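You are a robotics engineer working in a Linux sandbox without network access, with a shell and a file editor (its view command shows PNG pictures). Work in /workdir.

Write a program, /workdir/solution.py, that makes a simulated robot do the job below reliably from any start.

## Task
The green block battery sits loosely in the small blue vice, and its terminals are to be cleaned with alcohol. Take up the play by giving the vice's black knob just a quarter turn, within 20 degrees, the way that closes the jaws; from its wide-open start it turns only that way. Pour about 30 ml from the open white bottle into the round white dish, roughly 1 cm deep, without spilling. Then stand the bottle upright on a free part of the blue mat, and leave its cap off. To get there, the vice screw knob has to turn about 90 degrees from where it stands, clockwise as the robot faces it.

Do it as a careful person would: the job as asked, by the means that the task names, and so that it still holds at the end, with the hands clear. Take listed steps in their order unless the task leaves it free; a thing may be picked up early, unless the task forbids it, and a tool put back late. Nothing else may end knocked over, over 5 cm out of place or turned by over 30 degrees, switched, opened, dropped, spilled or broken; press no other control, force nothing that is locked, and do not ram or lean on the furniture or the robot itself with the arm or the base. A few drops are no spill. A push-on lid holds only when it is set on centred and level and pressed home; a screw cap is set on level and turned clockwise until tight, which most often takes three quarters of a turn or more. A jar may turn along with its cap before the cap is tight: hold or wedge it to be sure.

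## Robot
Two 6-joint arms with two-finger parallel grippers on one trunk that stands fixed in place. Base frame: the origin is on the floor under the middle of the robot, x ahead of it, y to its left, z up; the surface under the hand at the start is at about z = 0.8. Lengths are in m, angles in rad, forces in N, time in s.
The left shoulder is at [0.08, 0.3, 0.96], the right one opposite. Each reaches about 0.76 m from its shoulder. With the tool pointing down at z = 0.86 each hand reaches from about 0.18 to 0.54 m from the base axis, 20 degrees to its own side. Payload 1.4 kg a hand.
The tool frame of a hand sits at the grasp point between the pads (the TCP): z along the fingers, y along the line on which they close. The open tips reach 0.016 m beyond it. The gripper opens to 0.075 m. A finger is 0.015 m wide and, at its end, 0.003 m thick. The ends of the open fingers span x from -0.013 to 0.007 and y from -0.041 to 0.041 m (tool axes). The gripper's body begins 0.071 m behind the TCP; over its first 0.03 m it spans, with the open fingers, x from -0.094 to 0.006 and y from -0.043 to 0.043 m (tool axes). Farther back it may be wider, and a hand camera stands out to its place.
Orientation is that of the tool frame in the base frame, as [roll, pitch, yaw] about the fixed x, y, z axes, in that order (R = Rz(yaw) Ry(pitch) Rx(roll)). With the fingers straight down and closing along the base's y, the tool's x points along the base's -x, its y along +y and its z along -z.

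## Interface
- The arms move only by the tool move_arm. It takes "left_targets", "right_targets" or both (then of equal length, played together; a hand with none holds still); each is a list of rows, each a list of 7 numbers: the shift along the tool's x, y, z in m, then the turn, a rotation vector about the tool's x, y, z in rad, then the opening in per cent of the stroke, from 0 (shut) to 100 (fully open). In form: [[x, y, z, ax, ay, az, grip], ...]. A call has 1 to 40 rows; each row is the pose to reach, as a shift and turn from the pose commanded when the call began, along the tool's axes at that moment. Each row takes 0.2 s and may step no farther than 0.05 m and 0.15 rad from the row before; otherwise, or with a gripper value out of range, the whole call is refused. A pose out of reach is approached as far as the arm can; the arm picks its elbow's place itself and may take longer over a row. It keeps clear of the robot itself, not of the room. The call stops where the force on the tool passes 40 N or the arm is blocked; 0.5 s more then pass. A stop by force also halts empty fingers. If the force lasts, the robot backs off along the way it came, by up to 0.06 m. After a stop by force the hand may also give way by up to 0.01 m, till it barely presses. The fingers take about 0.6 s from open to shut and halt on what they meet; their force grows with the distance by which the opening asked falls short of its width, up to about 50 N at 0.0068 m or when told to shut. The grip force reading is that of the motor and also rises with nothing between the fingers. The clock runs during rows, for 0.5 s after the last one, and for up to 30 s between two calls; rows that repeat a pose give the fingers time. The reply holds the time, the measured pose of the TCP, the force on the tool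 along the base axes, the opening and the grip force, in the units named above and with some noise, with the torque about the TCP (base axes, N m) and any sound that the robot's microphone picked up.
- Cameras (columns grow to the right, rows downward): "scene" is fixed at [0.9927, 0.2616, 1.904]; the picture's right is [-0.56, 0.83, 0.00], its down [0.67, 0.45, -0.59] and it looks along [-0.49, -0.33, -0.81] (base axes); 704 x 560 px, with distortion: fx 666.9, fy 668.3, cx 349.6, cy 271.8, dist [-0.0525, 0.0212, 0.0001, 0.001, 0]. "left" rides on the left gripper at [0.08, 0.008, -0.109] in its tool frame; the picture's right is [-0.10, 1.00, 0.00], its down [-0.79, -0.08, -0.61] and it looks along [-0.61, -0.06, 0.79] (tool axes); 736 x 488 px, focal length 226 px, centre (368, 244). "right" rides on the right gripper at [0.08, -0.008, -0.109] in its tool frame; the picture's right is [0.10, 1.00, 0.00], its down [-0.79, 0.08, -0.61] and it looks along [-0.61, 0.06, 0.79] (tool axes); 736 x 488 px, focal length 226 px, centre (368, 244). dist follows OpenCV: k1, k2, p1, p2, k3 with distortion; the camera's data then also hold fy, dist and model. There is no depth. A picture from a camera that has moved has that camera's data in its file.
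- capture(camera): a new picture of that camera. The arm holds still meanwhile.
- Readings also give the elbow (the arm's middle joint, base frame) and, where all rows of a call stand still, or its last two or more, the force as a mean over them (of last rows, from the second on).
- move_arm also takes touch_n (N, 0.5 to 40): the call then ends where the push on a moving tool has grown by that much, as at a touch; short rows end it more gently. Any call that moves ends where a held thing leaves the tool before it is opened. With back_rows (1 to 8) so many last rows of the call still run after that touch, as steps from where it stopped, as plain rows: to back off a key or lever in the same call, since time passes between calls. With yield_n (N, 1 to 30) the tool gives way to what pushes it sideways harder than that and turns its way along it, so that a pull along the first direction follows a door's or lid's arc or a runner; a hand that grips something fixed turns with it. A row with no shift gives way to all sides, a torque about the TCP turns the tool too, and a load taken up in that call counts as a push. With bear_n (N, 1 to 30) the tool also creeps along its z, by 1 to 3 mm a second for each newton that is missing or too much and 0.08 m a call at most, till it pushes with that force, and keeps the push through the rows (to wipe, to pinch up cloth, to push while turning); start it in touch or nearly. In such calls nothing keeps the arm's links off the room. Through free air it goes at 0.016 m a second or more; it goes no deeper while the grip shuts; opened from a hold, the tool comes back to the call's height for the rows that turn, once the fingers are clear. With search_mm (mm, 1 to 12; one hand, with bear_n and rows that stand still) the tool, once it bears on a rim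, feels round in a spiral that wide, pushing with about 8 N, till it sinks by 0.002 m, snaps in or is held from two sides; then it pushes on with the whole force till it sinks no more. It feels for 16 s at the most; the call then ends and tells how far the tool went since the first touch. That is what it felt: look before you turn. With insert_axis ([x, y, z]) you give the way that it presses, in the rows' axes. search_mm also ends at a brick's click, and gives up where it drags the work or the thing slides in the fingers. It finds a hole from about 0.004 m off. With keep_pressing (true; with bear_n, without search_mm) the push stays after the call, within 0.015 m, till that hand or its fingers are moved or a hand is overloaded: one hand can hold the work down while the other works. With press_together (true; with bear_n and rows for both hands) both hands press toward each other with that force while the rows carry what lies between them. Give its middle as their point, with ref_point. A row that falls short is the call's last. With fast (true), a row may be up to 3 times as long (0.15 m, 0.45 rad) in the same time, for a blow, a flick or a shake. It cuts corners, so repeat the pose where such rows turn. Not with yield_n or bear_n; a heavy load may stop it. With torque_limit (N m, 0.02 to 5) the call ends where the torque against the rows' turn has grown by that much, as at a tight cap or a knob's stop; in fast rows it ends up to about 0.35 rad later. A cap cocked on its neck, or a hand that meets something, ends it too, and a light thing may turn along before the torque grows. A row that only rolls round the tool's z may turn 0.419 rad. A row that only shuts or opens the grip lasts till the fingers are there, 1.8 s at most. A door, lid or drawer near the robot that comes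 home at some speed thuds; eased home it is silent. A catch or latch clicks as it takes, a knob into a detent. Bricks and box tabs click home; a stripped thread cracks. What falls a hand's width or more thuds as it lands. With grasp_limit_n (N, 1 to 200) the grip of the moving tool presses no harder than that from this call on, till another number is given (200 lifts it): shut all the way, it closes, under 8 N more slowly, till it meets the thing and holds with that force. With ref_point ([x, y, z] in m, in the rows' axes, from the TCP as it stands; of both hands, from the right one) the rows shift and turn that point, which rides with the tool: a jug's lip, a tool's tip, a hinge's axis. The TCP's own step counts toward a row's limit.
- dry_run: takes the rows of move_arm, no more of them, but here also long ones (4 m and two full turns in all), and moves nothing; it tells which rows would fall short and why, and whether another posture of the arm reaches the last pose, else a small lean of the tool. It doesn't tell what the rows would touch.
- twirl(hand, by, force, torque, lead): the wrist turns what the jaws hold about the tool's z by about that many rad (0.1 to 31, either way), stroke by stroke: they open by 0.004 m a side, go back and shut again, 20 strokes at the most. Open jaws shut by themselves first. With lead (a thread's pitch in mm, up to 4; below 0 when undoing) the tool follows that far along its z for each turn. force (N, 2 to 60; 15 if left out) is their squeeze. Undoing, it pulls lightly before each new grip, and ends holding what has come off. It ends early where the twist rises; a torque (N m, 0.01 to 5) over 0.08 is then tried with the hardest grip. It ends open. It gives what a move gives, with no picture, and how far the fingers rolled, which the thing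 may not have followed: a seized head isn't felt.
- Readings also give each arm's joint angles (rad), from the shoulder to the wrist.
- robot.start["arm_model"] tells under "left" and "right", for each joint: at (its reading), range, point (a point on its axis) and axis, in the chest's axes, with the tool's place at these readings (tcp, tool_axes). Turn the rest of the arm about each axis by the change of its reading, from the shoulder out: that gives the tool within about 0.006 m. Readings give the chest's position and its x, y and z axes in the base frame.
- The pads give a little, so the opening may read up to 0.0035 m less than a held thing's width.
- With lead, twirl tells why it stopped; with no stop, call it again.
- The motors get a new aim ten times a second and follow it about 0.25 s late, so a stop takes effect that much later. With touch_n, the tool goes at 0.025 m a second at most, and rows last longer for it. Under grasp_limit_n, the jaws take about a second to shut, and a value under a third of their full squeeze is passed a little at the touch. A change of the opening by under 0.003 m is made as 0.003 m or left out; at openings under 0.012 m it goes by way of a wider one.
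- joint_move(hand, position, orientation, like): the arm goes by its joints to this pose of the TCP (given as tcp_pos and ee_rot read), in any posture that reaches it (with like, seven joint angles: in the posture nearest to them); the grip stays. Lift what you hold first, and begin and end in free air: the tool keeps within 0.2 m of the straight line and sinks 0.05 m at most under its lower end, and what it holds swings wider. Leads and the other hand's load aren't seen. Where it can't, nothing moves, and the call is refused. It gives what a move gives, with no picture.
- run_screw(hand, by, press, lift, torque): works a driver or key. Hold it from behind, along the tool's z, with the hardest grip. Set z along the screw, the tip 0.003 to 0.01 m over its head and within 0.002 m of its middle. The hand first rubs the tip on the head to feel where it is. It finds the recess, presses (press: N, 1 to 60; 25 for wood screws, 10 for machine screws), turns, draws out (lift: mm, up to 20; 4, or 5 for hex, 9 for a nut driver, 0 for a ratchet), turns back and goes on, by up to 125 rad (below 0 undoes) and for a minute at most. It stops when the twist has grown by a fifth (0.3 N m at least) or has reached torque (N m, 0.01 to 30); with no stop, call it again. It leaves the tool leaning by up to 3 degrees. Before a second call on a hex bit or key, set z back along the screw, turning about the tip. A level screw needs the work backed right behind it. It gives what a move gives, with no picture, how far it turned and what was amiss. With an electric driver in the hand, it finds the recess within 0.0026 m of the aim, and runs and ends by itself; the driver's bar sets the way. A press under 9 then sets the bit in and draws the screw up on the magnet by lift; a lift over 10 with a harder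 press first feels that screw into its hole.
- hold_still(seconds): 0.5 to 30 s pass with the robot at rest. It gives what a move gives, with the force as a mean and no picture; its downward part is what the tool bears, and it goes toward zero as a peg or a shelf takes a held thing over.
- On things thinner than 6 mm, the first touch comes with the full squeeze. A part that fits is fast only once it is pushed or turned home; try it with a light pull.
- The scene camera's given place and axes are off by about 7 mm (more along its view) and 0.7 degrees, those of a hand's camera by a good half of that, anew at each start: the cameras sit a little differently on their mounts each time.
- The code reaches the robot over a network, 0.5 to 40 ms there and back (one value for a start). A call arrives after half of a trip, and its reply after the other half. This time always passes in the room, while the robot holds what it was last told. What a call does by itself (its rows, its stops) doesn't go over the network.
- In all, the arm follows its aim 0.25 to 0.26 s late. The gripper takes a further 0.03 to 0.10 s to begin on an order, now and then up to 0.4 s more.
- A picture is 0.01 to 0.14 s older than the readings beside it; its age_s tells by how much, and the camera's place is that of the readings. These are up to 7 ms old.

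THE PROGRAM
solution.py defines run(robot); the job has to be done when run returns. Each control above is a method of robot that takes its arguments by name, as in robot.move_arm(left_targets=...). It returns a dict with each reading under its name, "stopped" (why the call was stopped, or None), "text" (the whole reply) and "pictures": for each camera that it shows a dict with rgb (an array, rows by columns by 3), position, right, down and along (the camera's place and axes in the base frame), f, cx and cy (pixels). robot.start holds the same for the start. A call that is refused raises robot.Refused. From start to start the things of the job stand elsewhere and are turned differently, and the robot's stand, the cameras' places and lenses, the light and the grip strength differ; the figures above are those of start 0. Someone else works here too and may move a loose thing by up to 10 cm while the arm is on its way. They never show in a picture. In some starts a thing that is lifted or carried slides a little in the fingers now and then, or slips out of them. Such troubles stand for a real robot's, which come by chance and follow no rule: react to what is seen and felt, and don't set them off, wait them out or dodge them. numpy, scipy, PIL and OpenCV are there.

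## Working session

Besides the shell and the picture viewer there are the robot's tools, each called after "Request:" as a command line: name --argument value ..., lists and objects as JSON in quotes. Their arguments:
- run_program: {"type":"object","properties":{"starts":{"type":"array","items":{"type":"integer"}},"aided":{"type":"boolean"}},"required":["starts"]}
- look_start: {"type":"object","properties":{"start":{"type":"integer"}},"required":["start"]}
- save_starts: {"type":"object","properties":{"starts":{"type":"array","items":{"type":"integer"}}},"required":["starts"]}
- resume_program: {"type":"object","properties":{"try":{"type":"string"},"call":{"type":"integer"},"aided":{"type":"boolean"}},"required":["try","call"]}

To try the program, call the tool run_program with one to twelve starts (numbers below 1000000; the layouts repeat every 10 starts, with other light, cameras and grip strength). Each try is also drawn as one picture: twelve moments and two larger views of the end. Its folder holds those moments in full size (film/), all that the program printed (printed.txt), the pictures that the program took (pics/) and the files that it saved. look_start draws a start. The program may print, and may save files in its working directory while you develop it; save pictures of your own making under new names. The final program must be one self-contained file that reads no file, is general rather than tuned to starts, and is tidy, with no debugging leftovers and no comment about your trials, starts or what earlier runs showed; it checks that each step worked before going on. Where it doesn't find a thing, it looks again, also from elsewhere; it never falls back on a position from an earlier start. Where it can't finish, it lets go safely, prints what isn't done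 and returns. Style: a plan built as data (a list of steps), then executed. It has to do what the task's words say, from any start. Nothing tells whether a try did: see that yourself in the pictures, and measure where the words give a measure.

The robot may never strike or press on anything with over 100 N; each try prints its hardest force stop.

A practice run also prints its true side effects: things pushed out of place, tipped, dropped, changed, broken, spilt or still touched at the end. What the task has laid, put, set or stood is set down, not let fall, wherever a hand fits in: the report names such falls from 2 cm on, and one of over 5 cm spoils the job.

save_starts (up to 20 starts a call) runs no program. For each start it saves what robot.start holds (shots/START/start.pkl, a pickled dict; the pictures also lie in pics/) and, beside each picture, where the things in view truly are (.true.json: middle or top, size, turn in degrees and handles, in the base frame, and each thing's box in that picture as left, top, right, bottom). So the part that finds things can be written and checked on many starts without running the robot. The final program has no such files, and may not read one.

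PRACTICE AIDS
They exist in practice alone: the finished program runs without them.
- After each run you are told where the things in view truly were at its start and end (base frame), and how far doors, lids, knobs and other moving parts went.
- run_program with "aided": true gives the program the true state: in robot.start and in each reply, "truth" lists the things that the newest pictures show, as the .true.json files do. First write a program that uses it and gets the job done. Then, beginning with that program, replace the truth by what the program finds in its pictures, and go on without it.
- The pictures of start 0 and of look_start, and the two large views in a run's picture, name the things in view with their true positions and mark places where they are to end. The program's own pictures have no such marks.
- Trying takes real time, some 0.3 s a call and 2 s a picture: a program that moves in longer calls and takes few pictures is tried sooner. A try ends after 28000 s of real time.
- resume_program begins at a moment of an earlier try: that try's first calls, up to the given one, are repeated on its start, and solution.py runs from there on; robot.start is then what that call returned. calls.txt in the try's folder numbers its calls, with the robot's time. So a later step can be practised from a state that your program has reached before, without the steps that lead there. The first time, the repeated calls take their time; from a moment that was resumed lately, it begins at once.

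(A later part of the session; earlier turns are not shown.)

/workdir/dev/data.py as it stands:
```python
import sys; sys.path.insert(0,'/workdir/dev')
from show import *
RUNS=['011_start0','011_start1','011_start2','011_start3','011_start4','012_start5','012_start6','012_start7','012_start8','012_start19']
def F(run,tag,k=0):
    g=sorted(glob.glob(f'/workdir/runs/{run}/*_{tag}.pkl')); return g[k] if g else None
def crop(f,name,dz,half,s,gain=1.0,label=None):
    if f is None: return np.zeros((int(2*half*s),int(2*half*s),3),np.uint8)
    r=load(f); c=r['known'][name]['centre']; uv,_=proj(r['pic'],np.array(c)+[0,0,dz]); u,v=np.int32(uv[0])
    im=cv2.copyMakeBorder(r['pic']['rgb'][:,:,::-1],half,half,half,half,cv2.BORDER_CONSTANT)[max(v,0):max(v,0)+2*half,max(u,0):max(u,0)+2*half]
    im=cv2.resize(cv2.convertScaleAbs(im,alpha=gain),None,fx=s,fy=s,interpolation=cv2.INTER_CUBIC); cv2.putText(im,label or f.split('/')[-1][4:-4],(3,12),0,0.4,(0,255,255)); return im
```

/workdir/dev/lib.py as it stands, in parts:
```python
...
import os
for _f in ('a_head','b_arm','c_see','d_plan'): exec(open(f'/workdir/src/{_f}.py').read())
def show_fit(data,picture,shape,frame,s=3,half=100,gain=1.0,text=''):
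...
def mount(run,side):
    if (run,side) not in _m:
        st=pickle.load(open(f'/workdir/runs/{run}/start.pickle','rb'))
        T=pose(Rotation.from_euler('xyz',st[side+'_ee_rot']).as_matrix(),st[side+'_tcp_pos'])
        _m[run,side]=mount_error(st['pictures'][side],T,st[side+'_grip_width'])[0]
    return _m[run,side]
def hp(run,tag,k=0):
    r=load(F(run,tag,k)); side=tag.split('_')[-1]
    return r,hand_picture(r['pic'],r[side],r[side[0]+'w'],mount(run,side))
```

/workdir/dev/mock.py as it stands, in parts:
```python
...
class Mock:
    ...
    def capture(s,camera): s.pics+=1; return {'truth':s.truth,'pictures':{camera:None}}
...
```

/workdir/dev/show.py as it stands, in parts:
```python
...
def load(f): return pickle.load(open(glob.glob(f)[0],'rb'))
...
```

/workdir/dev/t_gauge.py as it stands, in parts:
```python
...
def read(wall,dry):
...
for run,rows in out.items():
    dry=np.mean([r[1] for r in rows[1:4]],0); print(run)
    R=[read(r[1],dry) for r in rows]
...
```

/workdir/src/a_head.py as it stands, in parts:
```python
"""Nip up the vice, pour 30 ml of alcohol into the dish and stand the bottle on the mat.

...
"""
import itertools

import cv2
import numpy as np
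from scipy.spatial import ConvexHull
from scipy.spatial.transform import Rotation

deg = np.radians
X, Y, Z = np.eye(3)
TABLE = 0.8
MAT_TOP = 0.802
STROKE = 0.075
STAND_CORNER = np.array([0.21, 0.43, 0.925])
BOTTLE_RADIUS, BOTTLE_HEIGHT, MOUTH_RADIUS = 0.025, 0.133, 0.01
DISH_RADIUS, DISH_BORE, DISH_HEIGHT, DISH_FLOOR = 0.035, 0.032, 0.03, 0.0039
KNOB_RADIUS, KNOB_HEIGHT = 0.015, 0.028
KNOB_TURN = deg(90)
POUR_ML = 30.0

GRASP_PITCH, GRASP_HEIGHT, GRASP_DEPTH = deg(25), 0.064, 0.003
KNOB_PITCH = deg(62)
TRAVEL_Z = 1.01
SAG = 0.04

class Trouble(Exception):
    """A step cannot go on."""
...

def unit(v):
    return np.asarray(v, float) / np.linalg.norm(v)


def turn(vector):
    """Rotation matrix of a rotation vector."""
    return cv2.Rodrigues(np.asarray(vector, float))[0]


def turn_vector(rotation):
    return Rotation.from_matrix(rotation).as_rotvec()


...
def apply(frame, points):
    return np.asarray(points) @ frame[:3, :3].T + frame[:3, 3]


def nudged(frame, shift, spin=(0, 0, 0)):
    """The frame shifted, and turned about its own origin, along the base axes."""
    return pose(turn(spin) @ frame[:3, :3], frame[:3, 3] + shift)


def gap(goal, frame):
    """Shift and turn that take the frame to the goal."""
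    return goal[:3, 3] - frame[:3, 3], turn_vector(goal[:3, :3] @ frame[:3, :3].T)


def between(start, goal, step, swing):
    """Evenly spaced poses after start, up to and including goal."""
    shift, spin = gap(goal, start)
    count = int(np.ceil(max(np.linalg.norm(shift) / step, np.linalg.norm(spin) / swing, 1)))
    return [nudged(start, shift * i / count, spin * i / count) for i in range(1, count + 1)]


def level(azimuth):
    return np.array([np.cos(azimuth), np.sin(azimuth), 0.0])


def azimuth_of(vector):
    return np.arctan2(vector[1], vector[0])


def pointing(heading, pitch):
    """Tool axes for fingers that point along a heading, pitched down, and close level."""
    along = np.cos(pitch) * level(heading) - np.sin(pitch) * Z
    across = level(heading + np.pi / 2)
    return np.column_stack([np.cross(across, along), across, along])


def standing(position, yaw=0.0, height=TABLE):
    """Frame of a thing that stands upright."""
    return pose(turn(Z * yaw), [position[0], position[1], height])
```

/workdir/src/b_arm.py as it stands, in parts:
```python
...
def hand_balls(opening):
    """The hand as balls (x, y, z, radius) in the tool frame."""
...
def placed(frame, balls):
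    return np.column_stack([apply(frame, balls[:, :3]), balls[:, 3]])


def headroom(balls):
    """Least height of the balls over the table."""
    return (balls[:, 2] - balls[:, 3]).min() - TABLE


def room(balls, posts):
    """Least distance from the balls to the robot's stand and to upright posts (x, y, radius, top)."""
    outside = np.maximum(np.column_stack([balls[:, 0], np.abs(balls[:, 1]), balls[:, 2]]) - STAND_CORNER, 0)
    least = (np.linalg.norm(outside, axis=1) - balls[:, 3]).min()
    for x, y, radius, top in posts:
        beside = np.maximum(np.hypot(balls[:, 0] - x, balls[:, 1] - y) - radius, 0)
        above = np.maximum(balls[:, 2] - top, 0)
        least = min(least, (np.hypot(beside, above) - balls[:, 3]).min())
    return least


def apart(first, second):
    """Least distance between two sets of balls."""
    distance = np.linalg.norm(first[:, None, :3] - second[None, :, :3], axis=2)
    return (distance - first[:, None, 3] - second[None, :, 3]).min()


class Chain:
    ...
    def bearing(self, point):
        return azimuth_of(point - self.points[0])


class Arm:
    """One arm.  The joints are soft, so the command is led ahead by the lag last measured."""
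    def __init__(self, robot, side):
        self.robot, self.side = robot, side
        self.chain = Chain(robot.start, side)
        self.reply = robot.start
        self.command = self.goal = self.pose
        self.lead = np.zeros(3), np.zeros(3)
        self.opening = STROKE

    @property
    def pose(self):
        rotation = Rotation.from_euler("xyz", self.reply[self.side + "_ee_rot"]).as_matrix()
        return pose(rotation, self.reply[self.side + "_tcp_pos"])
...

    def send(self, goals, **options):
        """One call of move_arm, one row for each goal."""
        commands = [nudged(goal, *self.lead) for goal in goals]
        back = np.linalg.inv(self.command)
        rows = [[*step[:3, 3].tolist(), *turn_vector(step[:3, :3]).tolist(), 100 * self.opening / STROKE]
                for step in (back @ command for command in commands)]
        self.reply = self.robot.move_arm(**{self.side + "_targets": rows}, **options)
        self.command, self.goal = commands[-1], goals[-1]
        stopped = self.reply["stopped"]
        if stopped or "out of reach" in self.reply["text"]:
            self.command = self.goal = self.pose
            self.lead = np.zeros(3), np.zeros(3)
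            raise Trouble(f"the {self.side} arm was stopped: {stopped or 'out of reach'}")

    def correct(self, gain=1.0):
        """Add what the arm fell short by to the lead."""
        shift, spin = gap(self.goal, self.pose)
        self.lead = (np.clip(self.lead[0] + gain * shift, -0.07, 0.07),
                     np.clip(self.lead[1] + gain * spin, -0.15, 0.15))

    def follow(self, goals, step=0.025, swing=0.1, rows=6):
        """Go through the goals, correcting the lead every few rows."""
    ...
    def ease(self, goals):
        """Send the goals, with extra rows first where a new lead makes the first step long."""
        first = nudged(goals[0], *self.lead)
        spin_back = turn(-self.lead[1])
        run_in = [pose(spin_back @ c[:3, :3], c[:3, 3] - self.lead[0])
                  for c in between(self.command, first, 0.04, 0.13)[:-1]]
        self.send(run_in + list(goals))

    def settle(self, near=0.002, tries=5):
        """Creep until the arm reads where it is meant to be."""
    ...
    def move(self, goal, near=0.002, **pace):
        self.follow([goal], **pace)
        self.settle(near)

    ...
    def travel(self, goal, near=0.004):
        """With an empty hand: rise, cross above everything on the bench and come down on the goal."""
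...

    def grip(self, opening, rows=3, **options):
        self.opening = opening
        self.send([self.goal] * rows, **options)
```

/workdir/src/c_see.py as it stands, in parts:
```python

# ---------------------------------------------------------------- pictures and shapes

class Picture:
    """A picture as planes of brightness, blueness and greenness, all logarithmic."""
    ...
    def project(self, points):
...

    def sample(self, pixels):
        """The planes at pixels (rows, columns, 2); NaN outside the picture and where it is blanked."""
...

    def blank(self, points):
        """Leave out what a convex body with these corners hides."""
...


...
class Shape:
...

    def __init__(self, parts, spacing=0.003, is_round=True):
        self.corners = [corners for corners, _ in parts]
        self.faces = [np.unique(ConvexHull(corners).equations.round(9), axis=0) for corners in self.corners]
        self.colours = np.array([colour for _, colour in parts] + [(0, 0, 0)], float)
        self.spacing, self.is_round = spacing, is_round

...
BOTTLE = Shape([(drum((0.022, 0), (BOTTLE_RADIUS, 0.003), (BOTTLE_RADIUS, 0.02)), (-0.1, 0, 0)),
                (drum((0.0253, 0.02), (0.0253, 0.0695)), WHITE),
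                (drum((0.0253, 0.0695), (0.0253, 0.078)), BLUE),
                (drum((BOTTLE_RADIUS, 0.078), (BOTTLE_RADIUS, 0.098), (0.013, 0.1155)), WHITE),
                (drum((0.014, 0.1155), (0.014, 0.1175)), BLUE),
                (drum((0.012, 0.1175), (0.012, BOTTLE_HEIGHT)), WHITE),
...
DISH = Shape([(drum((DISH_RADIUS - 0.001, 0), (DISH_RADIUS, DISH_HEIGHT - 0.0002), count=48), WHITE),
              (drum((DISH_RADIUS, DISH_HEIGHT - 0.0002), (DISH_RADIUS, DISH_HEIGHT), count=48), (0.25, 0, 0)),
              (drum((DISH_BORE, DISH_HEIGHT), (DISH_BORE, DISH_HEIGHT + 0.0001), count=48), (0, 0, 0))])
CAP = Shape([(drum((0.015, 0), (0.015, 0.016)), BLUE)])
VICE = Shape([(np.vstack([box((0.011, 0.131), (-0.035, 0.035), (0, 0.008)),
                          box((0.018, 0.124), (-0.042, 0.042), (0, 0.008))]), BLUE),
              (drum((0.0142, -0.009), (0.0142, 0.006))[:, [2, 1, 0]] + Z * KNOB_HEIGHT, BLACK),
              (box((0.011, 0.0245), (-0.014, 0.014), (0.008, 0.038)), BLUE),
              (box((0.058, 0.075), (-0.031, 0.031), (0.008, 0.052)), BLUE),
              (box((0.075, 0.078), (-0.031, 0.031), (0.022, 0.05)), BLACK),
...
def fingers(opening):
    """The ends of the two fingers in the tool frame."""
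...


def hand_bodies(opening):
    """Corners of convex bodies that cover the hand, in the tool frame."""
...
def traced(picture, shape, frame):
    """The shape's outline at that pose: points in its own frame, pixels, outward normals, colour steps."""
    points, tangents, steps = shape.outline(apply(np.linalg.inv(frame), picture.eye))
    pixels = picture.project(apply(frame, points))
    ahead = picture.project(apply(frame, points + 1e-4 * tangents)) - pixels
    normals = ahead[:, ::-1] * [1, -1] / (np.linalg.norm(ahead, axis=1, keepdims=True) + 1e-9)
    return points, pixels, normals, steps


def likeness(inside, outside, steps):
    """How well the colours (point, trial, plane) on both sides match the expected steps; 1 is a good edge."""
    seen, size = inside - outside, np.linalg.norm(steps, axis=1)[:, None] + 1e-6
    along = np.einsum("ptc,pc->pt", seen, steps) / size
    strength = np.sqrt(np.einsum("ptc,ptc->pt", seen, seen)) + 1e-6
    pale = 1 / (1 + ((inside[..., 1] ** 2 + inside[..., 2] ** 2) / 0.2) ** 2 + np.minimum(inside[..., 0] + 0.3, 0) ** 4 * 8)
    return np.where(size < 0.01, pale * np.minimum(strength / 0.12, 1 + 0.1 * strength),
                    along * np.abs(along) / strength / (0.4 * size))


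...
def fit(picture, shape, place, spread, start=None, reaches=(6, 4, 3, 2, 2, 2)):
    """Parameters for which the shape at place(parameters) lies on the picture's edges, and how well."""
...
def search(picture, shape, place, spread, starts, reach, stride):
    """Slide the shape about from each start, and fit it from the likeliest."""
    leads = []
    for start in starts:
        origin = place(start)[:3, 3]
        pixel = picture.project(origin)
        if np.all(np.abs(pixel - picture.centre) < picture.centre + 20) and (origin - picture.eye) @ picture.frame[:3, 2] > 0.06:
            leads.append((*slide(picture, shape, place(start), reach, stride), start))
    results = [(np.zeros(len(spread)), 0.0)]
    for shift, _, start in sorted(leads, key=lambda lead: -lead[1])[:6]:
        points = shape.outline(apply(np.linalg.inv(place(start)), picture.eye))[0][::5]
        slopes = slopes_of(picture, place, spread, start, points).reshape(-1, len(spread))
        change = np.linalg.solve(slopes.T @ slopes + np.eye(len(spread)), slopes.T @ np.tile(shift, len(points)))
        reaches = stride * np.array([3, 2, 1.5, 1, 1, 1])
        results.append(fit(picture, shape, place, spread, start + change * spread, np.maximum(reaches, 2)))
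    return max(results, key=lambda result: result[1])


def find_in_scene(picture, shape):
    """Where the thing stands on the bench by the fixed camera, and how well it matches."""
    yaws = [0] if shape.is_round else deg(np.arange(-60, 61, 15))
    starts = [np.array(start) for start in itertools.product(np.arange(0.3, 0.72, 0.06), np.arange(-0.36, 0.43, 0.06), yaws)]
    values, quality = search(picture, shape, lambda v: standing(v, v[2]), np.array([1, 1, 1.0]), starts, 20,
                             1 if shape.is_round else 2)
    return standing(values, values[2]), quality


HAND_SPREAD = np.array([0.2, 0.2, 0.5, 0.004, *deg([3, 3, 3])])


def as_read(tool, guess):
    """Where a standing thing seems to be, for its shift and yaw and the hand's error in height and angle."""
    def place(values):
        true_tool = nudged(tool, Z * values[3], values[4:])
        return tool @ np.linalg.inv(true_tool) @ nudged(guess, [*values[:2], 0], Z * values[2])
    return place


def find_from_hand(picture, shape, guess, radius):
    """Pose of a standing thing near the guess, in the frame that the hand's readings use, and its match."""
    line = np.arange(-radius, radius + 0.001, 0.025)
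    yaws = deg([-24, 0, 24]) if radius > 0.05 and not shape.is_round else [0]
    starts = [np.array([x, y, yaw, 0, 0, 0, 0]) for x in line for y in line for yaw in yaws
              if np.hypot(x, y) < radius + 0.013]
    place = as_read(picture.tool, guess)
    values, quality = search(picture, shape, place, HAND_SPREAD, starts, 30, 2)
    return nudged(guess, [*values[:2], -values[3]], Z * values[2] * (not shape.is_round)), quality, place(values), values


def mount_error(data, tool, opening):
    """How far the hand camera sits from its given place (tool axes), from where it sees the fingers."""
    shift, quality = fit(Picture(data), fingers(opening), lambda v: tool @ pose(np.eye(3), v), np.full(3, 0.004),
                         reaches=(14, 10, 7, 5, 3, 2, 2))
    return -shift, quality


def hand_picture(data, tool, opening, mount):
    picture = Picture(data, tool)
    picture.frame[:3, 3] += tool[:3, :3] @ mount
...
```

View /tmp/a.png

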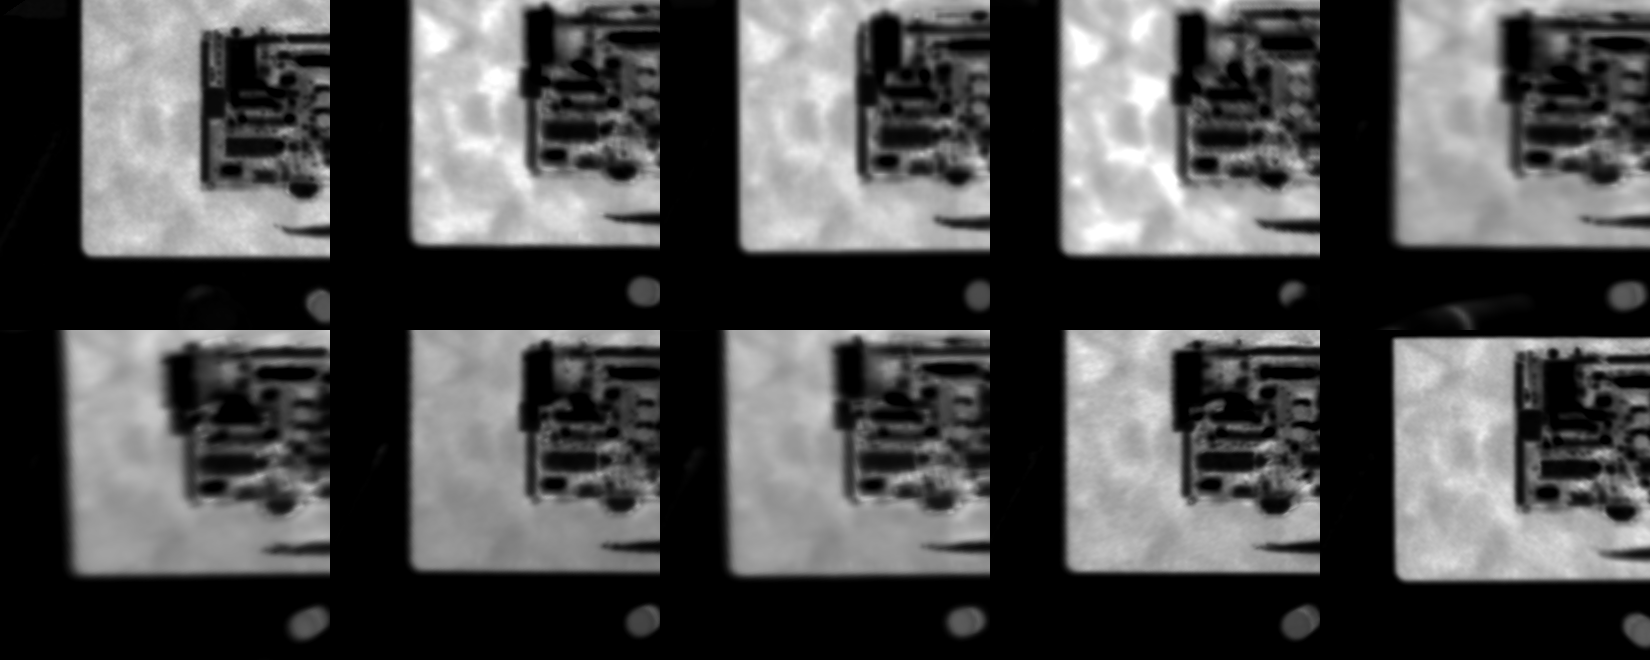

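```bash
cd /workdir; sed -e 's/dry=np.mean(\[r\[1\] for r in rows\[1:4\]\],0)/dry=rows[1][1]*[1,0,0]/' -e "/print('  n'/d" -e "/print('   ',/d" dev/t_gauge.py > /tmp/g.py; python /tmp/g.py
```

```text
011_start0
  z   4.0   4.0  15.8  23.8  18.0  18.8  10.5  12.8  14.8  15.3  18.5  14.0   7.3  10.0  13.5  15.8  19.3  21.0  23.8  24.5  25.5  25.8  25.8  25.5
  s    18     4     1     1     1     2     3     1     2     1     1     3    25    33    45    48    48    43    45    48    44    59    58    58
  t     8     2    -5    -5    -6    -5    -8    -8    -7    -9    -7    10    41    51    58    58    54    39    12     5    -7   -17   -16    -6
011_start1
  z   4.0   4.0  15.0  13.0  24.8  11.8  10.0  12.0  12.0  20.5  19.8  16.5   8.3  10.0  13.0  15.3  18.3  20.8  23.3  24.8  25.5  25.8  25.8  25.8
  s    10     2     1     1     0     0     0     0     1     0     0     1    23    29    53    59    56    58    60    58    57    73    72    77
  t     1    -8   -14   -13   -14   -13   -13   -12   -12   -13    -8     0    32    39    51    52    53    40     9    -6   -11   -25   -24   -20
011_start2
  z   4.0  11.3  11.0  26.3   8.8  26.3  26.0  26.3  26.3  25.8  24.3  26.3   7.3  10.0  13.3  15.8  18.8  22.0  24.3  24.8  25.3  26.3  26.3  26.0
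  s     3     0    -0     1     1     2     3     3     2     1     4     3     7    12    27    25    23    33    32    38    38    48    48    62
  t   -18   -23   -28   -29   -29   -28   -27   -26   -27   -27   -23   -14    -5     1     4     7     4    -8   -21   -28   -30   -42   -41   -35
011_start3
  z   4.0  12.0  25.0  13.0  25.8  24.8  25.5  25.0  23.5  24.0  22.3  23.5  25.0  24.3  24.5   7.8   7.5   9.5  12.0  13.3  14.5  14.3  14.3  14.0
  s     5     1     1     2     2     2     4     3     1     2     3     3     4     3     4     5    18    26    26    38    41    52    51    67
  t   -10   -15   -17   -17   -18   -18   -17   -19   -19   -20   -19   -19   -19   -19   -20    -6    19    26    32    36    36    33    33    48
011_start4
  z   5.0  10.3  24.8   7.0   8.8   8.3  21.0  25.3  21.0  13.0  25.8  24.5   7.5  26.0  25.5   8.5  12.0  14.5  16.8  18.0  19.5  19.5  19.3  19.3
  s     2     1     1     1     4     3    -0     4     2     4     4     5     6     5     3    19    23    38    38    41    49    57    56    67
  t   -19   -30   -33   -33   -35   -35   -29   -33   -29   -31   -28   -29   -30   -27    -6     3    25    27    28    26    25    15    18    33
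012_start5
  z   4.0   4.0  12.8  11.0  23.0  11.8  10.5   8.8  12.5  13.3  10.8   6.8   8.0  12.0  15.5  17.3  20.3  22.5  25.3  26.3  26.3  26.3  26.3  26.3
  s    16     4     2     1     0     2     1     1     1     1     1    15    26    33    37    47    51    52    48    43    36    43    41    47
  t     8    -6   -15   -17   -17   -18   -19   -20   -19   -20   -13    25    30    38    44    42    35     9   -16   -17   -19   -28   -27   -16
012_start6
  z   4.8  10.0  24.0  10.0  23.5  24.8  25.3   8.0  24.3   7.8  13.8  25.0  26.3   7.3   9.3   7.8  10.0  13.0  14.8  17.3  17.8  17.8  18.0  17.8
  s     5     1     2     2     1     2     4     0     2     3     2     2     2     5     2    16    20    30    37    36    36    47    50    63
  t    -3   -15   -25   -24   -23   -24   -21   -18   -20   -18   -21   -20   -19   -12    -2    22    24    32    31    32    33    28    27    50
012_start7
  z   4.0   4.0   4.0   4.0   4.0   4.0   4.8   4.0   4.0   4.3   4.0   4.0   4.3   4.0   6.3   9.3  12.5  15.0  17.5  19.0  20.0  20.0  20.0  20.0
  s    16    10     6     7     6     5     4     5     2     8     5     8     9    17    21    37    35    60    61    63    60    79    77    82
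  t    23    10     6     5     4     4     2     3     1     5     4     9     9    30    51    67    73    77    77    75    66    67    67    72
012_start8
  z   4.3   4.0   4.0  14.3   4.0   4.0   4.3   4.5  12.5  13.3  23.8  14.0  11.0   4.0   4.0   4.0  10.0  11.3  13.5  16.3  16.8  16.3  16.3  16.0
  s    17     7     3     3     6     4     4     3     3     3     2     3     2     5     7    22    37    39    53    52    53    66    65    68
  t    17     7     4     3     2     2     1     0    -2    -2    -2    -1    -2     1     8    35    54    61    66    61    68    64    63    75
012_start19
  z   4.0  11.3  26.0  25.0  25.3  26.0  25.8  25.5  24.5  26.3  26.3  26.3  26.0  11.8  25.0  25.5   8.8  10.8  13.3  15.3  16.8  16.5  16.8  16.3
  s     0     1     1     1     3     3     2     3     2     2     2     3     4     2     3     4    12    21    36    37    34    56    53    73
  t   -19   -21   -19   -20   -20   -22   -22   -22   -20   -21   -20   -21   -21   -23   -19    -7     2    13    19    17    18    19    20    35
```

```bash
cd /workdir; cp -r src /tmp/src_old; python - <<'E'
import re
def sub(path,old,new):
    s=open(path).read(); assert s.count(old)==1,(path,old,s.count(old)); open(path,'w').write(s.replace(old,new))
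a='src/a_head.py'; b='src/b_arm.py'; c='src/c_see.py'; d='src/d_plan.py'
sub(a,'import itertools\n','import itertools\nfrom collections import Counter, namedtuple\n')
sub(a,'''POUR_ML = 30.0
''','''POUR_ML = 30.0
ML_PER_METRE = 1e6 * np.pi * DISH_BORE ** 2
''')
sub(a,'''KNOB_PITCH = deg(62)
TRAVEL_Z = 1.01
''','''KNOB_PITCH, KNOB_OPENING = deg(62), 0.046
AIM_TILT, DRY_TILT, LAST_TILT = deg(50), deg(62), deg(104)
CARRY_HEIGHT = 0.045
TRAVEL_Z = 1.01
''')
sub(a,'''def unit(v):
    return np.asarray(v, float) / np.linalg.norm(v)
''','''norm, inverse = np.linalg.norm, np.linalg.inv


def unit(v):
    return np.asarray(v, float) / norm(v)
''')
sub(a,'''def between(start''','''def spacing(first, second):
    """Level distance between the origins of two frames."""
    return norm(first[:2, 3] - second[:2, 3])


def between(start''')
sub(b,'''    outside = np.maximum(np.column_stack([balls[:, 0], np.abs(balls[:, 1]), balls[:, 2]]) - STAND_CORNER, 0)
    least = (np.linalg.norm(outside, axis=1) - balls[:, 3]).min()
    for x, y, radius, top in posts:
        beside = np.maximum(np.hypot(balls[:, 0] - x, balls[:, 1] - y) - radius, 0)
        above = np.maximum(balls[:, 2] - top, 0)
        least = min(least, (np.hypot(beside, above) - balls[:, 3]).min())
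    return least
''','''    to_stand = norm(np.maximum(np.abs(balls[:, :3]) - STAND_CORNER, 0), axis=1)
    beside = np.maximum(norm(balls[:, None, :2] - posts[:, :2], axis=2) - posts[:, 2], 0)
    above = np.maximum(balls[:, None, 2] - posts[:, 3], 0)
    return (np.column_stack([to_stand, np.hypot(beside, above)]).min(1) - balls[:, 3]).min()
''')
sub(b,'''        self.opening = STROKE

    @property
    def pose''','''        self.opening = STROKE
        self.mount = mount_error(robot.start["pictures"][side], self.pose, self.width)

    @property
    def pose''')
sub(b,'''    def send(self, goals, **options):''','''    def look(self):
        """A picture from the hand's camera, with the hand itself left out."""
        picture = Picture(self.robot.capture(camera=self.side)["pictures"][self.side], self.pose)
        picture.frame[:3, 3] += self.pose[:3, :3] @ self.mount
        for body in hand_bodies(self.width):
            picture.blank(apply(self.pose, body))
        return picture

    def send(self, goals, **options):''')
sub(b,'''    def grip(self, opening, rows=3, **options):
        self.opening = opening
        self.send([self.goal] * rows, **options)
''','''    def grip(self, opening, **options):
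        self.opening = opening
        self.send([self.goal] * 3, **options)

    def park(self):
        """Go up and out to the side, where the scene camera sees past the arm."""
        sign = 1 if self.side == "left" else -1
        goal = pose(pointing(sign * deg(25), deg(55)), [0.3, sign * 0.42, 1.06])
        if norm(gap(goal, self.goal)[0]) > 0.02:
            self.travel(goal, near=0.02)
''')
sub(c,'''    pale = 1 / (1 + ((inside[..., 1] ** 2 + inside[..., 2] ** 2) / 0.2) ** 2 + np.minimum(inside[..., 0] + 0.3, 0) ** 4 * 8)
''','''    tinted, dark = (inside[..., 1] ** 2 + inside[..., 2] ** 2) / 0.2, np.minimum(inside[..., 0] + 0.3, 0)
    pale = 1 / (1 + tinted ** 2 + 8 * dark ** 4)
''')
sub(c,'''        pixel = picture.project(origin)
        if np.all(np.abs(pixel - picture.centre) < picture.centre + 20) and (origin - picture.eye) @ picture.frame[:3, 2] > 0.06:
''','''        in_frame = np.all(np.abs(picture.project(origin) - picture.centre) < picture.centre + 20)
        if in_frame and (origin - picture.eye) @ picture.frame[:3, 2] > 0.06:
''')
s=open(c).read(); s=s[:s.index('def find_in_scene')]+'''def find_in_scene(picture, shape):
    """Where the thing stands on the bench by the fixed camera, and how well it matches."""
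    yaws = [0] if shape.is_round else deg(np.arange(-60, 61, 15))
    starts = np.array(list(itertools.product(np.arange(0.3, 0.8, 0.06), np.arange(-0.36, 0.43, 0.06), yaws)))
    stride = 1 if shape.is_round else 2
    values, quality = search(picture, shape, lambda v: standing(v, v[2]), np.ones(3), starts, 20, stride)
    return standing(values, values[2] * (not shape.is_round)), quality


Sighting = namedtuple("Sighting", "place apparent quality")


def find_from_hand(picture, shape, guess, radius):
    """Look for a standing thing within a radius of the guess.

    The hand's error in height and angle is fitted along with the thing's shift and yaw.  The place
    is where the hand's readings have to go to meet the thing; apparent is its pose in the picture.
    """
    def apparent(values):
        true_tool = nudged(picture.tool, Z * values[3], values[4:])
        return picture.tool @ inverse(true_tool) @ nudged(guess, [*values[:2], 0], Z * values[2])

    line = np.arange(-radius, radius + 0.001, 0.025)
    yaws = deg([-24, 0, 24]) if radius > 0.05 and not shape.is_round else [0]
    starts = [np.array([x, y, yaw, 0, 0, 0, 0]) for x in line for y in line for yaw in yaws
              if np.hypot(x, y) < radius + 0.013]
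    spread = np.array([0.2, 0.2, 0.001 if shape.is_round else 0.5, 0.004, *deg([3, 3, 3])])
    values, quality = search(picture, shape, apparent, spread, starts, 30, 2)
    return Sighting(nudged(guess, [*values[:2], -values[3]], Z * values[2]), apparent(values), quality)


def find_held(picture, hold):
    """The bottle's pose in the tool frame, looked for near the given one, and how well it matches."""
    def place(values):
        return picture.tool @ pose(turn(values[3:]), values[:3]) @ hold

    spread = np.array([0.008, 0.002, 0.008, 0.03, 0.08, 0.03])
    values, quality = search(picture, BOTTLE, place, spread, [np.zeros(6)], 24, 2)
    return inverse(picture.tool) @ place(values), quality


def find_mouth(picture, bottle):
    """How far the bottle's mouth is from where that pose would have it, and how well the bottle matches."""
    middle = pose(np.eye(3), Z * 0.07)

    def place(values):
        return nudged(bottle @ middle, values[:3], values[3:]) @ inverse(middle)

    spread = np.array([0.008, 0.008, 0.004, 0.04, 0.04, 0.04])
    values, quality = search(picture, BOTTLE, place, spread, [np.zeros(6)], 24, 2)
    return apply(place(values), Z * BOTTLE_HEIGHT) - apply(bottle, Z * BOTTLE_HEIGHT), quality


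def mount_error(data, tool, opening):
    """How far the hand camera sits from its given place (tool axes), from where it sees the fingers."""
    shift, quality = fit(Picture(data), fingers(opening), lambda v: tool @ pose(np.eye(3), v), np.full(3, 0.004),
                         reaches=(14, 10, 7, 5, 3, 2, 2))
    return -shift * (quality > 0.15)


def read_dish(picture, dish):
    """The ml in the dish (0 while too shallow to read), and how much bluer its floor is than its wall.

    The liquid tints the far inner wall faintly blue up to its level.
    """
    shift, quality = fit(picture, DISH, lambda v: nudged(dish, v), np.full(3, 0.002), reaches=(4, 2, 2))
    if quality < 0.3 or norm(shift) > 0.005:
        raise Trouble("the dish is no longer where it was")
    heights = np.arange(-0.004, DISH_HEIGHT, 0.00025)
    away = azimuth_of(-apply(inverse(dish), picture.eye))
    arc = DISH_BORE * np.array([level(away + angle) for angle in deg(np.arange(-60, 61, 1.5))])
    wall = picture.sample(picture.project(apply(dish, arc + Z * heights[:, None, None])))
    shown = (np.abs(wall[..., 0] - np.nanmedian(wall[..., 0])) < 0.7).all(0)
    if shown.mean() < 0.35:
        raise Trouble("the wall of the dish is hidden")
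    blueness = trim_mean(wall[:, shown, 1], 0.15, axis=1)
    steps = np.convolve(blueness, np.repeat([-0.1, 0, 0.1], [10, 1, 10]), "same")
    steps[(heights < 0.0065) | (heights > 0.0265)] = 0
    tint = blueness[heights < DISH_FLOOR].mean() - blueness[(heights > 0.02) & (heights < 0.027)].mean()
    return (heights[steps.argmax()] - DISH_FLOOR) * ML_PER_METRE * (steps.max() > 0.011), tint


class Mat:
    """The mat from above: how far each cell is from anything but bare mat, and its clutter as posts."""

    CELL = 0.0025

    def __init__(self, picture):
        xs, ys = np.arange(0.3, 1.0, self.CELL), np.arange(-0.7, 0.5, self.CELL)
        self.cells = np.dstack(np.meshgrid(xs, ys, MAT_TOP, indexing="ij"))
        blueness = np.nan_to_num(picture.sample(picture.project(self.cells))[..., 1])
        bare = blueness > max(0.7, 0.55 * np.percentile(blueness, 97))
        self.clearance = self.CELL * cv2.distanceTransform(np.pad(np.uint8(bare), 1), cv2.DIST_L2, 5)[1:-1, 1:-1]
        extent = np.zeros(bare.shape, np.uint8)
        if self.clearance.max() > 0.015:
            cv2.fillConvexPoly(extent, cv2.convexHull(cv2.findNonZero(np.uint8(self.clearance > 0.015))), 1)
        clutter = cv2.dilate(extent & ~bare, np.ones((5, 5)))[::5, ::5] > 0
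        self.posts = self.cells[::5, ::5][clutter][:, [0, 1, 2, 2]] * [1, 1, 0, 1] + [0, 0, 0.005, 0.025]

    def clearance_at(self, frame):
        return self.clearance.flat[norm(self.cells - frame[:3, 3], axis=2).argmin()]

    def spots(self):
        """Places with room for the bottle, and their clearance."""
        cells, clearance = self.cells[::3, ::3], self.clearance[::3, ::3]
        roomy = clearance > BOTTLE_RADIUS + 0.005
        return list(zip(cells[roomy], clearance[roomy]))

'''
open(c,'w').write(s)
sub(a,'from scipy.spatial.transform import Rotation\n','from scipy.spatial.transform import Rotation\nfrom scipy.stats import trim_mean\n')
sub(c,'''    def __init__(self, parts, spacing=0.003, is_round=True):''','''    def __init__(self, parts, pitch=0.003, is_round=True):''')
s=open(c).read().replace('self.spacing, self.is_round = spacing,','self.pitch, self.is_round = pitch,').replace('self.spacing','self.pitch').replace('spacing=0.0','pitch=0.0'); open(c,'w').write(s)
for f in (a,b,c,d):
    s=open(f).read().replace('np.linalg.norm(','norm(').replace('np.linalg.inv(','inverse('); open(f,'w').write(s)
E
cat > src/d_plan.py <<'E'

# ---------------------------------------------------------------- choosing poses

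CAMERA_AT = np.array([0.08, 0.0, -0.109])
CAMERA_ALONG = np.array([-0.61, 0.0, 0.79])
CAMERA_DOWN = np.array([-0.79, 0.0, -0.61])
BOTTLE_BALLS = np.array([(0, 0, z, 0.027) for z in (0.02, 0.04, 0.06, 0.085)] + [(0, 0, 0.122, 0.016)])


def knob_pose(vice, roll, lift=0.0):
    """Tool pose on the knob, leaning about the screw; the vice frame has x along the screw."""
    on_axis = pose(turn(X * roll), [0, 0, KNOB_HEIGHT])
    return vice @ on_axis @ pose(pointing(0, KNOB_PITCH), [-0.008, 0, 0.004 + lift])


def choose_stroke(arm, vice, rest, posts):
    """First and last lean of the hand for the next part of the turn, leaning away from what is near."""
    def clear(stroke):
        tools = [knob_pose(vice, roll, lift) for roll in stroke for lift in (0, 0.035)]
        if arm.chain.slack(tools) < 0.05:
            return -1.0
        return min(0.02, *(room(placed(tool, hand_balls(KNOB_OPENING)), posts) for tool in tools))

    wide, narrow = (rest / np.ceil(rest / deg(most)) for most in (50, 32))
    stroke = max([(-wide / 2, wide / 2), (-narrow / 2, narrow / 2), (-narrow, 0), (0, narrow)], key=clear)
    if clear(stroke) < 0:
        raise Trouble("the hand cannot get at the knob")
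    return stroke


def grasp_pose(bottle, heading, back=0.0, lift=0.0, pitch=GRASP_PITCH):
    place = bottle[:3, 3] + (GRASP_DEPTH - back) * level(heading) + (GRASP_HEIGHT + lift) * Z
    return pose(pointing(heading, pitch), place)


def choose_grasp(arm, bottle, posts):
    """Heading from which the arm best reaches the bottle."""
    best, choice = 0.0, None
    for offset in deg(np.arange(-60, 61, 5)):
        heading = arm.chain.bearing(bottle[:3, 3]) + offset
        path = [grasp_pose(bottle, heading, *where) for where in ((0.07, 0.06), (0.07, 0), (0, 0), (0, 0.06))]
        clear = min(room(placed(tool, hand_balls(STROKE)), posts) for tool in path)
        merit = min(arm.chain.slack(path), 0.35) * min(clear, 0.035) / (1 + 0.3 * abs(offset))
        if clear > 0.005 and merit > best:
            best, choice = merit, heading
    if choice is None:
        raise Trouble("the hand cannot get at the bottle")
    return choice


def loaded_balls(tool, hold):
    return np.vstack([placed(tool, hand_balls(2 * BOTTLE_RADIUS)), placed(tool @ hold, BOTTLE_BALLS)])


class Pour:
    """The bottle's way from upright beside the dish to tipped over it."""

    def __init__(self, dish, heading, side):
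        self.centre, self.heading = dish[:3, 3].copy(), heading
        self.toward = level(heading + side)

    def bottle(self, tilt):
        tipped = turn(np.cross(Z, self.toward) * tilt)
        early = np.clip(1 - tilt / deg(45), 0, 1)
        foot_drop = BOTTLE_HEIGHT * np.cos(tilt) + (BOTTLE_RADIUS - MOUTH_RADIUS) * np.sin(tilt)
        height = max(0.068, foot_drop + 0.032 + (CARRY_HEIGHT - 0.032) * early)
        lip = self.centre - self.toward * (0.01 + 0.1 * early) + Z * height
        return pose(tipped @ turn(Z * self.heading), lip - tipped @ (self.toward * MOUTH_RADIUS + Z * BOTTLE_HEIGHT))

    def tool(self, tilt, hold):
        return self.bottle(tilt) @ inverse(hold)


def hidden(eye, targets, balls):
    """Share of the targets that the balls hide from the eye."""
    rays, to_balls = targets - eye, balls[:, :3] - eye
    along = np.clip(rays @ to_balls.T / (rays ** 2).sum(1)[:, None], 0, 1)
    miss = norm(along[:, :, None] * rays[:, None] - to_balls[None], axis=2)
    return (miss < balls[:, 3]).any(1).mean()


def dish_views(arm, dish, posts):
    """Poses from which the arm's camera sees the far inner wall of the dish."""
    views = []
    middle = dish[:3, 3] + Z * 0.015
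    rim = np.array([dish[:3, 3] + 0.05 * level(a) + Z * DISH_HEIGHT for a in deg(np.arange(0, 360, 45))])
    for around, distance, aside, pitch in itertools.product(
            deg(np.arange(-90, 91, 15)), (0.15, 0.18, 0.22, 0.27), deg([-40, -20, 20, 40]), deg([40, 55])):
        heading = arm.chain.bearing(middle) + around
        eye = middle - distance * (np.cos(deg(40)) * level(heading) - np.sin(deg(40)) * Z)
        axes = pointing(heading + aside, pitch)
        tool = pose(axes, eye - axes @ CAMERA_AT)
        local = (rim - eye) @ axes
        depth = local @ CAMERA_ALONG
        if (np.abs(local @ CAMERA_DOWN) > 0.95 * depth).any() or (np.abs(local[:, 1]) > 1.4 * depth).any():
            continue
        gripper = hand_balls(0)[hand_balls(0)[:, 0] < 0.03]
        if hidden(eye, rim, placed(tool, gripper)) or arm.chain.slack([tool]) < 0.15:
            continue
        balls = arm.chain.balls(tool, 0)
        if min(room(balls, posts), headroom(balls)) > 0.025:
            wall = np.array([dish[:3, 3] + DISH_BORE * level(heading + a) + Z * z
                             for a in deg([-60, -30, 0, 30, 60]) for z in (0.005, 0.02)])
            views.append((tool, eye, wall, balls, distance))
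    return views


def choose_pour(carrier, watcher, dish, hold, posts):
    """A way to pour, and a pose for the other hand to watch from; posts are the things but the dish."""
    views = dish_views(watcher, dish, np.vstack([posts, [*dish[:2, 3], DISH_RADIUS, TABLE + DISH_HEIGHT]]))
    best, choice = np.inf, None
    for offset, side in itertools.product(deg(np.arange(-20, 51, 10)), deg([40, 50, 60, 70])):
        pour = Pour(dish, carrier.chain.bearing(dish[:3, 3]) + offset, side)
        tools = [pour.tool(tilt, hold) for tilt in deg([0, 25, 50, 75, 90, 100])]
        slack = carrier.chain.slack(tools)
        if slack < 0.15:
            continue
        bodies = [np.vstack([carrier.chain.balls(tool, 2 * BOTTLE_RADIUS), placed(tool @ hold, BOTTLE_BALLS)])
                  for tool in tools]
        swept, pouring = np.vstack(bodies), np.vstack(bodies[3:])
        low = min(room(swept, posts), headroom(swept))
        for tool, eye, wall, balls, distance in views:
            spare = apart(swept, balls)
            cost = (10 * distance + side + 3 * hidden(eye, wall, pouring + [0, 0, 0, 0.006])
                    + 3 * max(0, 0.35 - slack) + 60 * max(0, 0.05 - spare) + 100 * max(0, 0.02 - low))
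            if spare > 0.025 and low > 0 and cost < best:
                best, choice = cost, (pour, tool)
    if choice is None:
        raise Trouble("there is no room to pour")
    return choice


def choose_stand(arm, spots, hold, posts):
    """Tool pose that stands the bottle on the best of the spots (place, clearance)."""
    options = []
    for place, clearance in spots:
        reach = norm(place[:2] - arm.chain.points[0, :2])
        if reach < 0.76:
            options.append(((min(clearance, 0.055) - BOTTLE_RADIUS) * (1.5 - reach), place))
    best, choice = 0.0, None
    for worth, place in sorted(options, key=lambda option: -option[0]):
        for offset, lean in itertools.product(deg([0, -10, 10, -20, 20, -30, 30, -40, 40]), deg([0, -5, 5])):
            merit = worth / (1 + 0.2 * abs(offset) + 3 * abs(lean))
            if merit <= best:
                continue
            heading = arm.chain.bearing(place) + offset
            tool = standing(place, heading, place[2]) @ pose(turn(Y * lean), [0, 0, 0]) @ inverse(hold)
            path = [nudged(tool, -0.07 * level(heading) + 0.03 * Z), tool, nudged(tool, Z * CARRY_HEIGHT)]
            balls = np.vstack([placed(step, hand_balls(STROKE)) for step in path[:2]])
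            merit *= np.clip(min(room(balls, posts) / 0.025, headroom(balls) / 0.016), 0, 1)
            if merit > best and room(placed(tool @ hold, BOTTLE_BALLS), posts) > 0:
                merit *= min(arm.chain.slack(path) / 0.25, 1)
                if merit > best:
                    best, choice = merit, tool
    if choice is None:
        raise Trouble("no free place for the bottle is within reach")
    return choice

E
cat > src/e_job.py <<'E'

# ---------------------------------------------------------------- keeping track of the things

Thing = namedtuple("Thing", "shape scene_match hand_match posts")

THINGS = {
    "vice": Thing(VICE, 0.36, 0.42, [(0.031, 0.04, 0.045), (0.091, 0.055, 0.052)]),
    "bottle": Thing(BOTTLE, 0.3, 0.42, [(0, BOTTLE_RADIUS, BOTTLE_HEIGHT)]),
    "dish": Thing(DISH, 0.42, 0.45, [(0, DISH_RADIUS, DISH_HEIGHT)]),
    "cap": Thing(CAP, 0.52, 0.5, [(0, 0.016, 0.016)]),
}


class Bench:
    """Where the things stand.  What the hands measure also corrects the aim of the scene camera."""

    def __init__(self, robot):
        self.robot = robot
        self.scene = None
        self.glimpsed, self.measured, self.aim_errors = {}, {}, {}

    def survey(self, names):
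        """Look for the things with the scene camera."""
        self.scene = Picture(self.robot.capture(camera="scene")["pictures"]["scene"])
        self.glimpsed = {}
        for name in names:
            shape = THINGS[name].shape
            place, quality = find_in_scene(self.scene, shape)
            if quality > THINGS[name].scene_match:
                self.glimpsed[name] = place
                self.measured.pop(name, None)
                self.scene.blank(apply(place, np.vstack(shape.corners)))

    @property
    def aim_error(self):
        return np.median(list(self.aim_errors.values()) or [np.zeros(3)], axis=0)

    def knows(self, name):
        return name in self.measured or name in self.glimpsed

    def forget(self, name):
        self.measured.pop(name, None)
        self.glimpsed.pop(name, None)

    def place(self, name):
        """The thing's pose on the table."""
        if name in self.measured:
            frame = self.measured[name]
            return standing(frame[:3, 3], azimuth_of(frame[:3, 0]))
        frame, eye = self.glimpsed[name], self.scene.eye
        ray = turn(self.aim_error) @ (frame[:3, 3] - eye)
        return standing(eye + ray * (TABLE - eye[2]) / ray[2], azimuth_of(frame[:3, 0]))

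    def measure(self, arm, name):
        """Sight the thing from where the hand is; further afield if it isn't at its place."""
        picture, thing = arm.look(), THINGS[name]
        sighting = find_from_hand(picture, thing.shape, self.place(name), 0.025)
        if sighting.quality < thing.hand_match + 0.1:
            wider = find_from_hand(picture, thing.shape, self.place(name), 0.15)
            sighting = max(sighting, wider, key=lambda found: found.quality)
        if sighting.quality < thing.hand_match:
            self.forget(name)
            raise Trouble(f"the {arm.side} hand does not see the {name}")
        self.measured[name] = sighting.place
        if name in self.glimpsed and spacing(self.glimpsed[name], sighting.place) < 0.065:
            rays = [unit(frame[:3, 3] - self.scene.eye) for frame in (self.glimpsed[name], self.place(name))]
            self.aim_errors[name] = np.cross(*rays)
        return sighting

    def confirm(self, arm, name, within=0.02):
        """Measure the thing, which has to be about where it was."""
        before = self.place(name)
        sighting = self.measure(arm, name)
        if spacing(before, sighting.place) > within:
            self.glimpsed.pop(name, None)
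            self.aim_errors.pop(name, None)
            raise Trouble(f"the {name} is {100 * spacing(before, sighting.place):.0f} cm from where it was")
        return sighting

    def posts(self, but=None):
        return np.array([(*apply(self.place(name), X * along)[:2], radius, TABLE + height)
                         for name, thing in THINGS.items() if name != but and self.knows(name)
                         for along, radius, height in thing.posts]).reshape(-1, 4)

    def mat(self):
        aimed = copy.copy(self.scene)
        aimed.frame = nudged(aimed.frame, 0, self.aim_error)
        return Mat(aimed)


# ---------------------------------------------------------------- the job

class Job:
    """The steps of the job, and how far it has got."""

    def __init__(self, robot):
        self.left, self.right = Arm(robot, "left"), Arm(robot, "right")
        self.bench = Bench(robot)
        self.surveyed = self.stood = False
        self.turned = self.poured = 0.0
        self.hold = self.hold_seen = None
        self.height_error = 0.0

    # ------------------------------------------------------------ looking about

    def survey(self):
        """Get the hands out of the way and find every thing that is still needed."""
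        self.clear_hands()
        self.bench.survey([name for name in THINGS if name != "bottle" or self.hold is None])
        needed = {"vice": not self.knob_is_turned(), "bottle": self.hold is None, "dish": not self.dish_is_filled()}
        for name in needed:
            if needed[name] and not self.bench.knows(name):
                self.seek(name)
        self.surveyed = True

    def seek(self, name):
        """Look for a thing with the hand cameras, from one place after another above the bench."""
        thing = THINGS[name]
        for arm, y in [(self.left, 0.25), (self.left, 0.05), (self.left, -0.1), (self.right, 0), (self.right, -0.2)]:
            if arm is self.right and self.hold is not None:
                break
            (self.left if arm is self.right else arm).park() if arm is self.right else None
            middle = standing([0.5, y])
            heading = arm.chain.bearing(middle[:3, 3])
            arm.travel(grasp_pose(middle, heading, 0.1, 0.15, deg(60)), near=0.01)
            sighting = find_from_hand(arm.look(), thing.shape, middle, 0.2)
            if sighting.quality > thing.hand_match + 0.05:
                self.bench.measured[name] = sighting.place
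                return self.clear_hands()
        raise Trouble(f"the {name} is nowhere to be seen")

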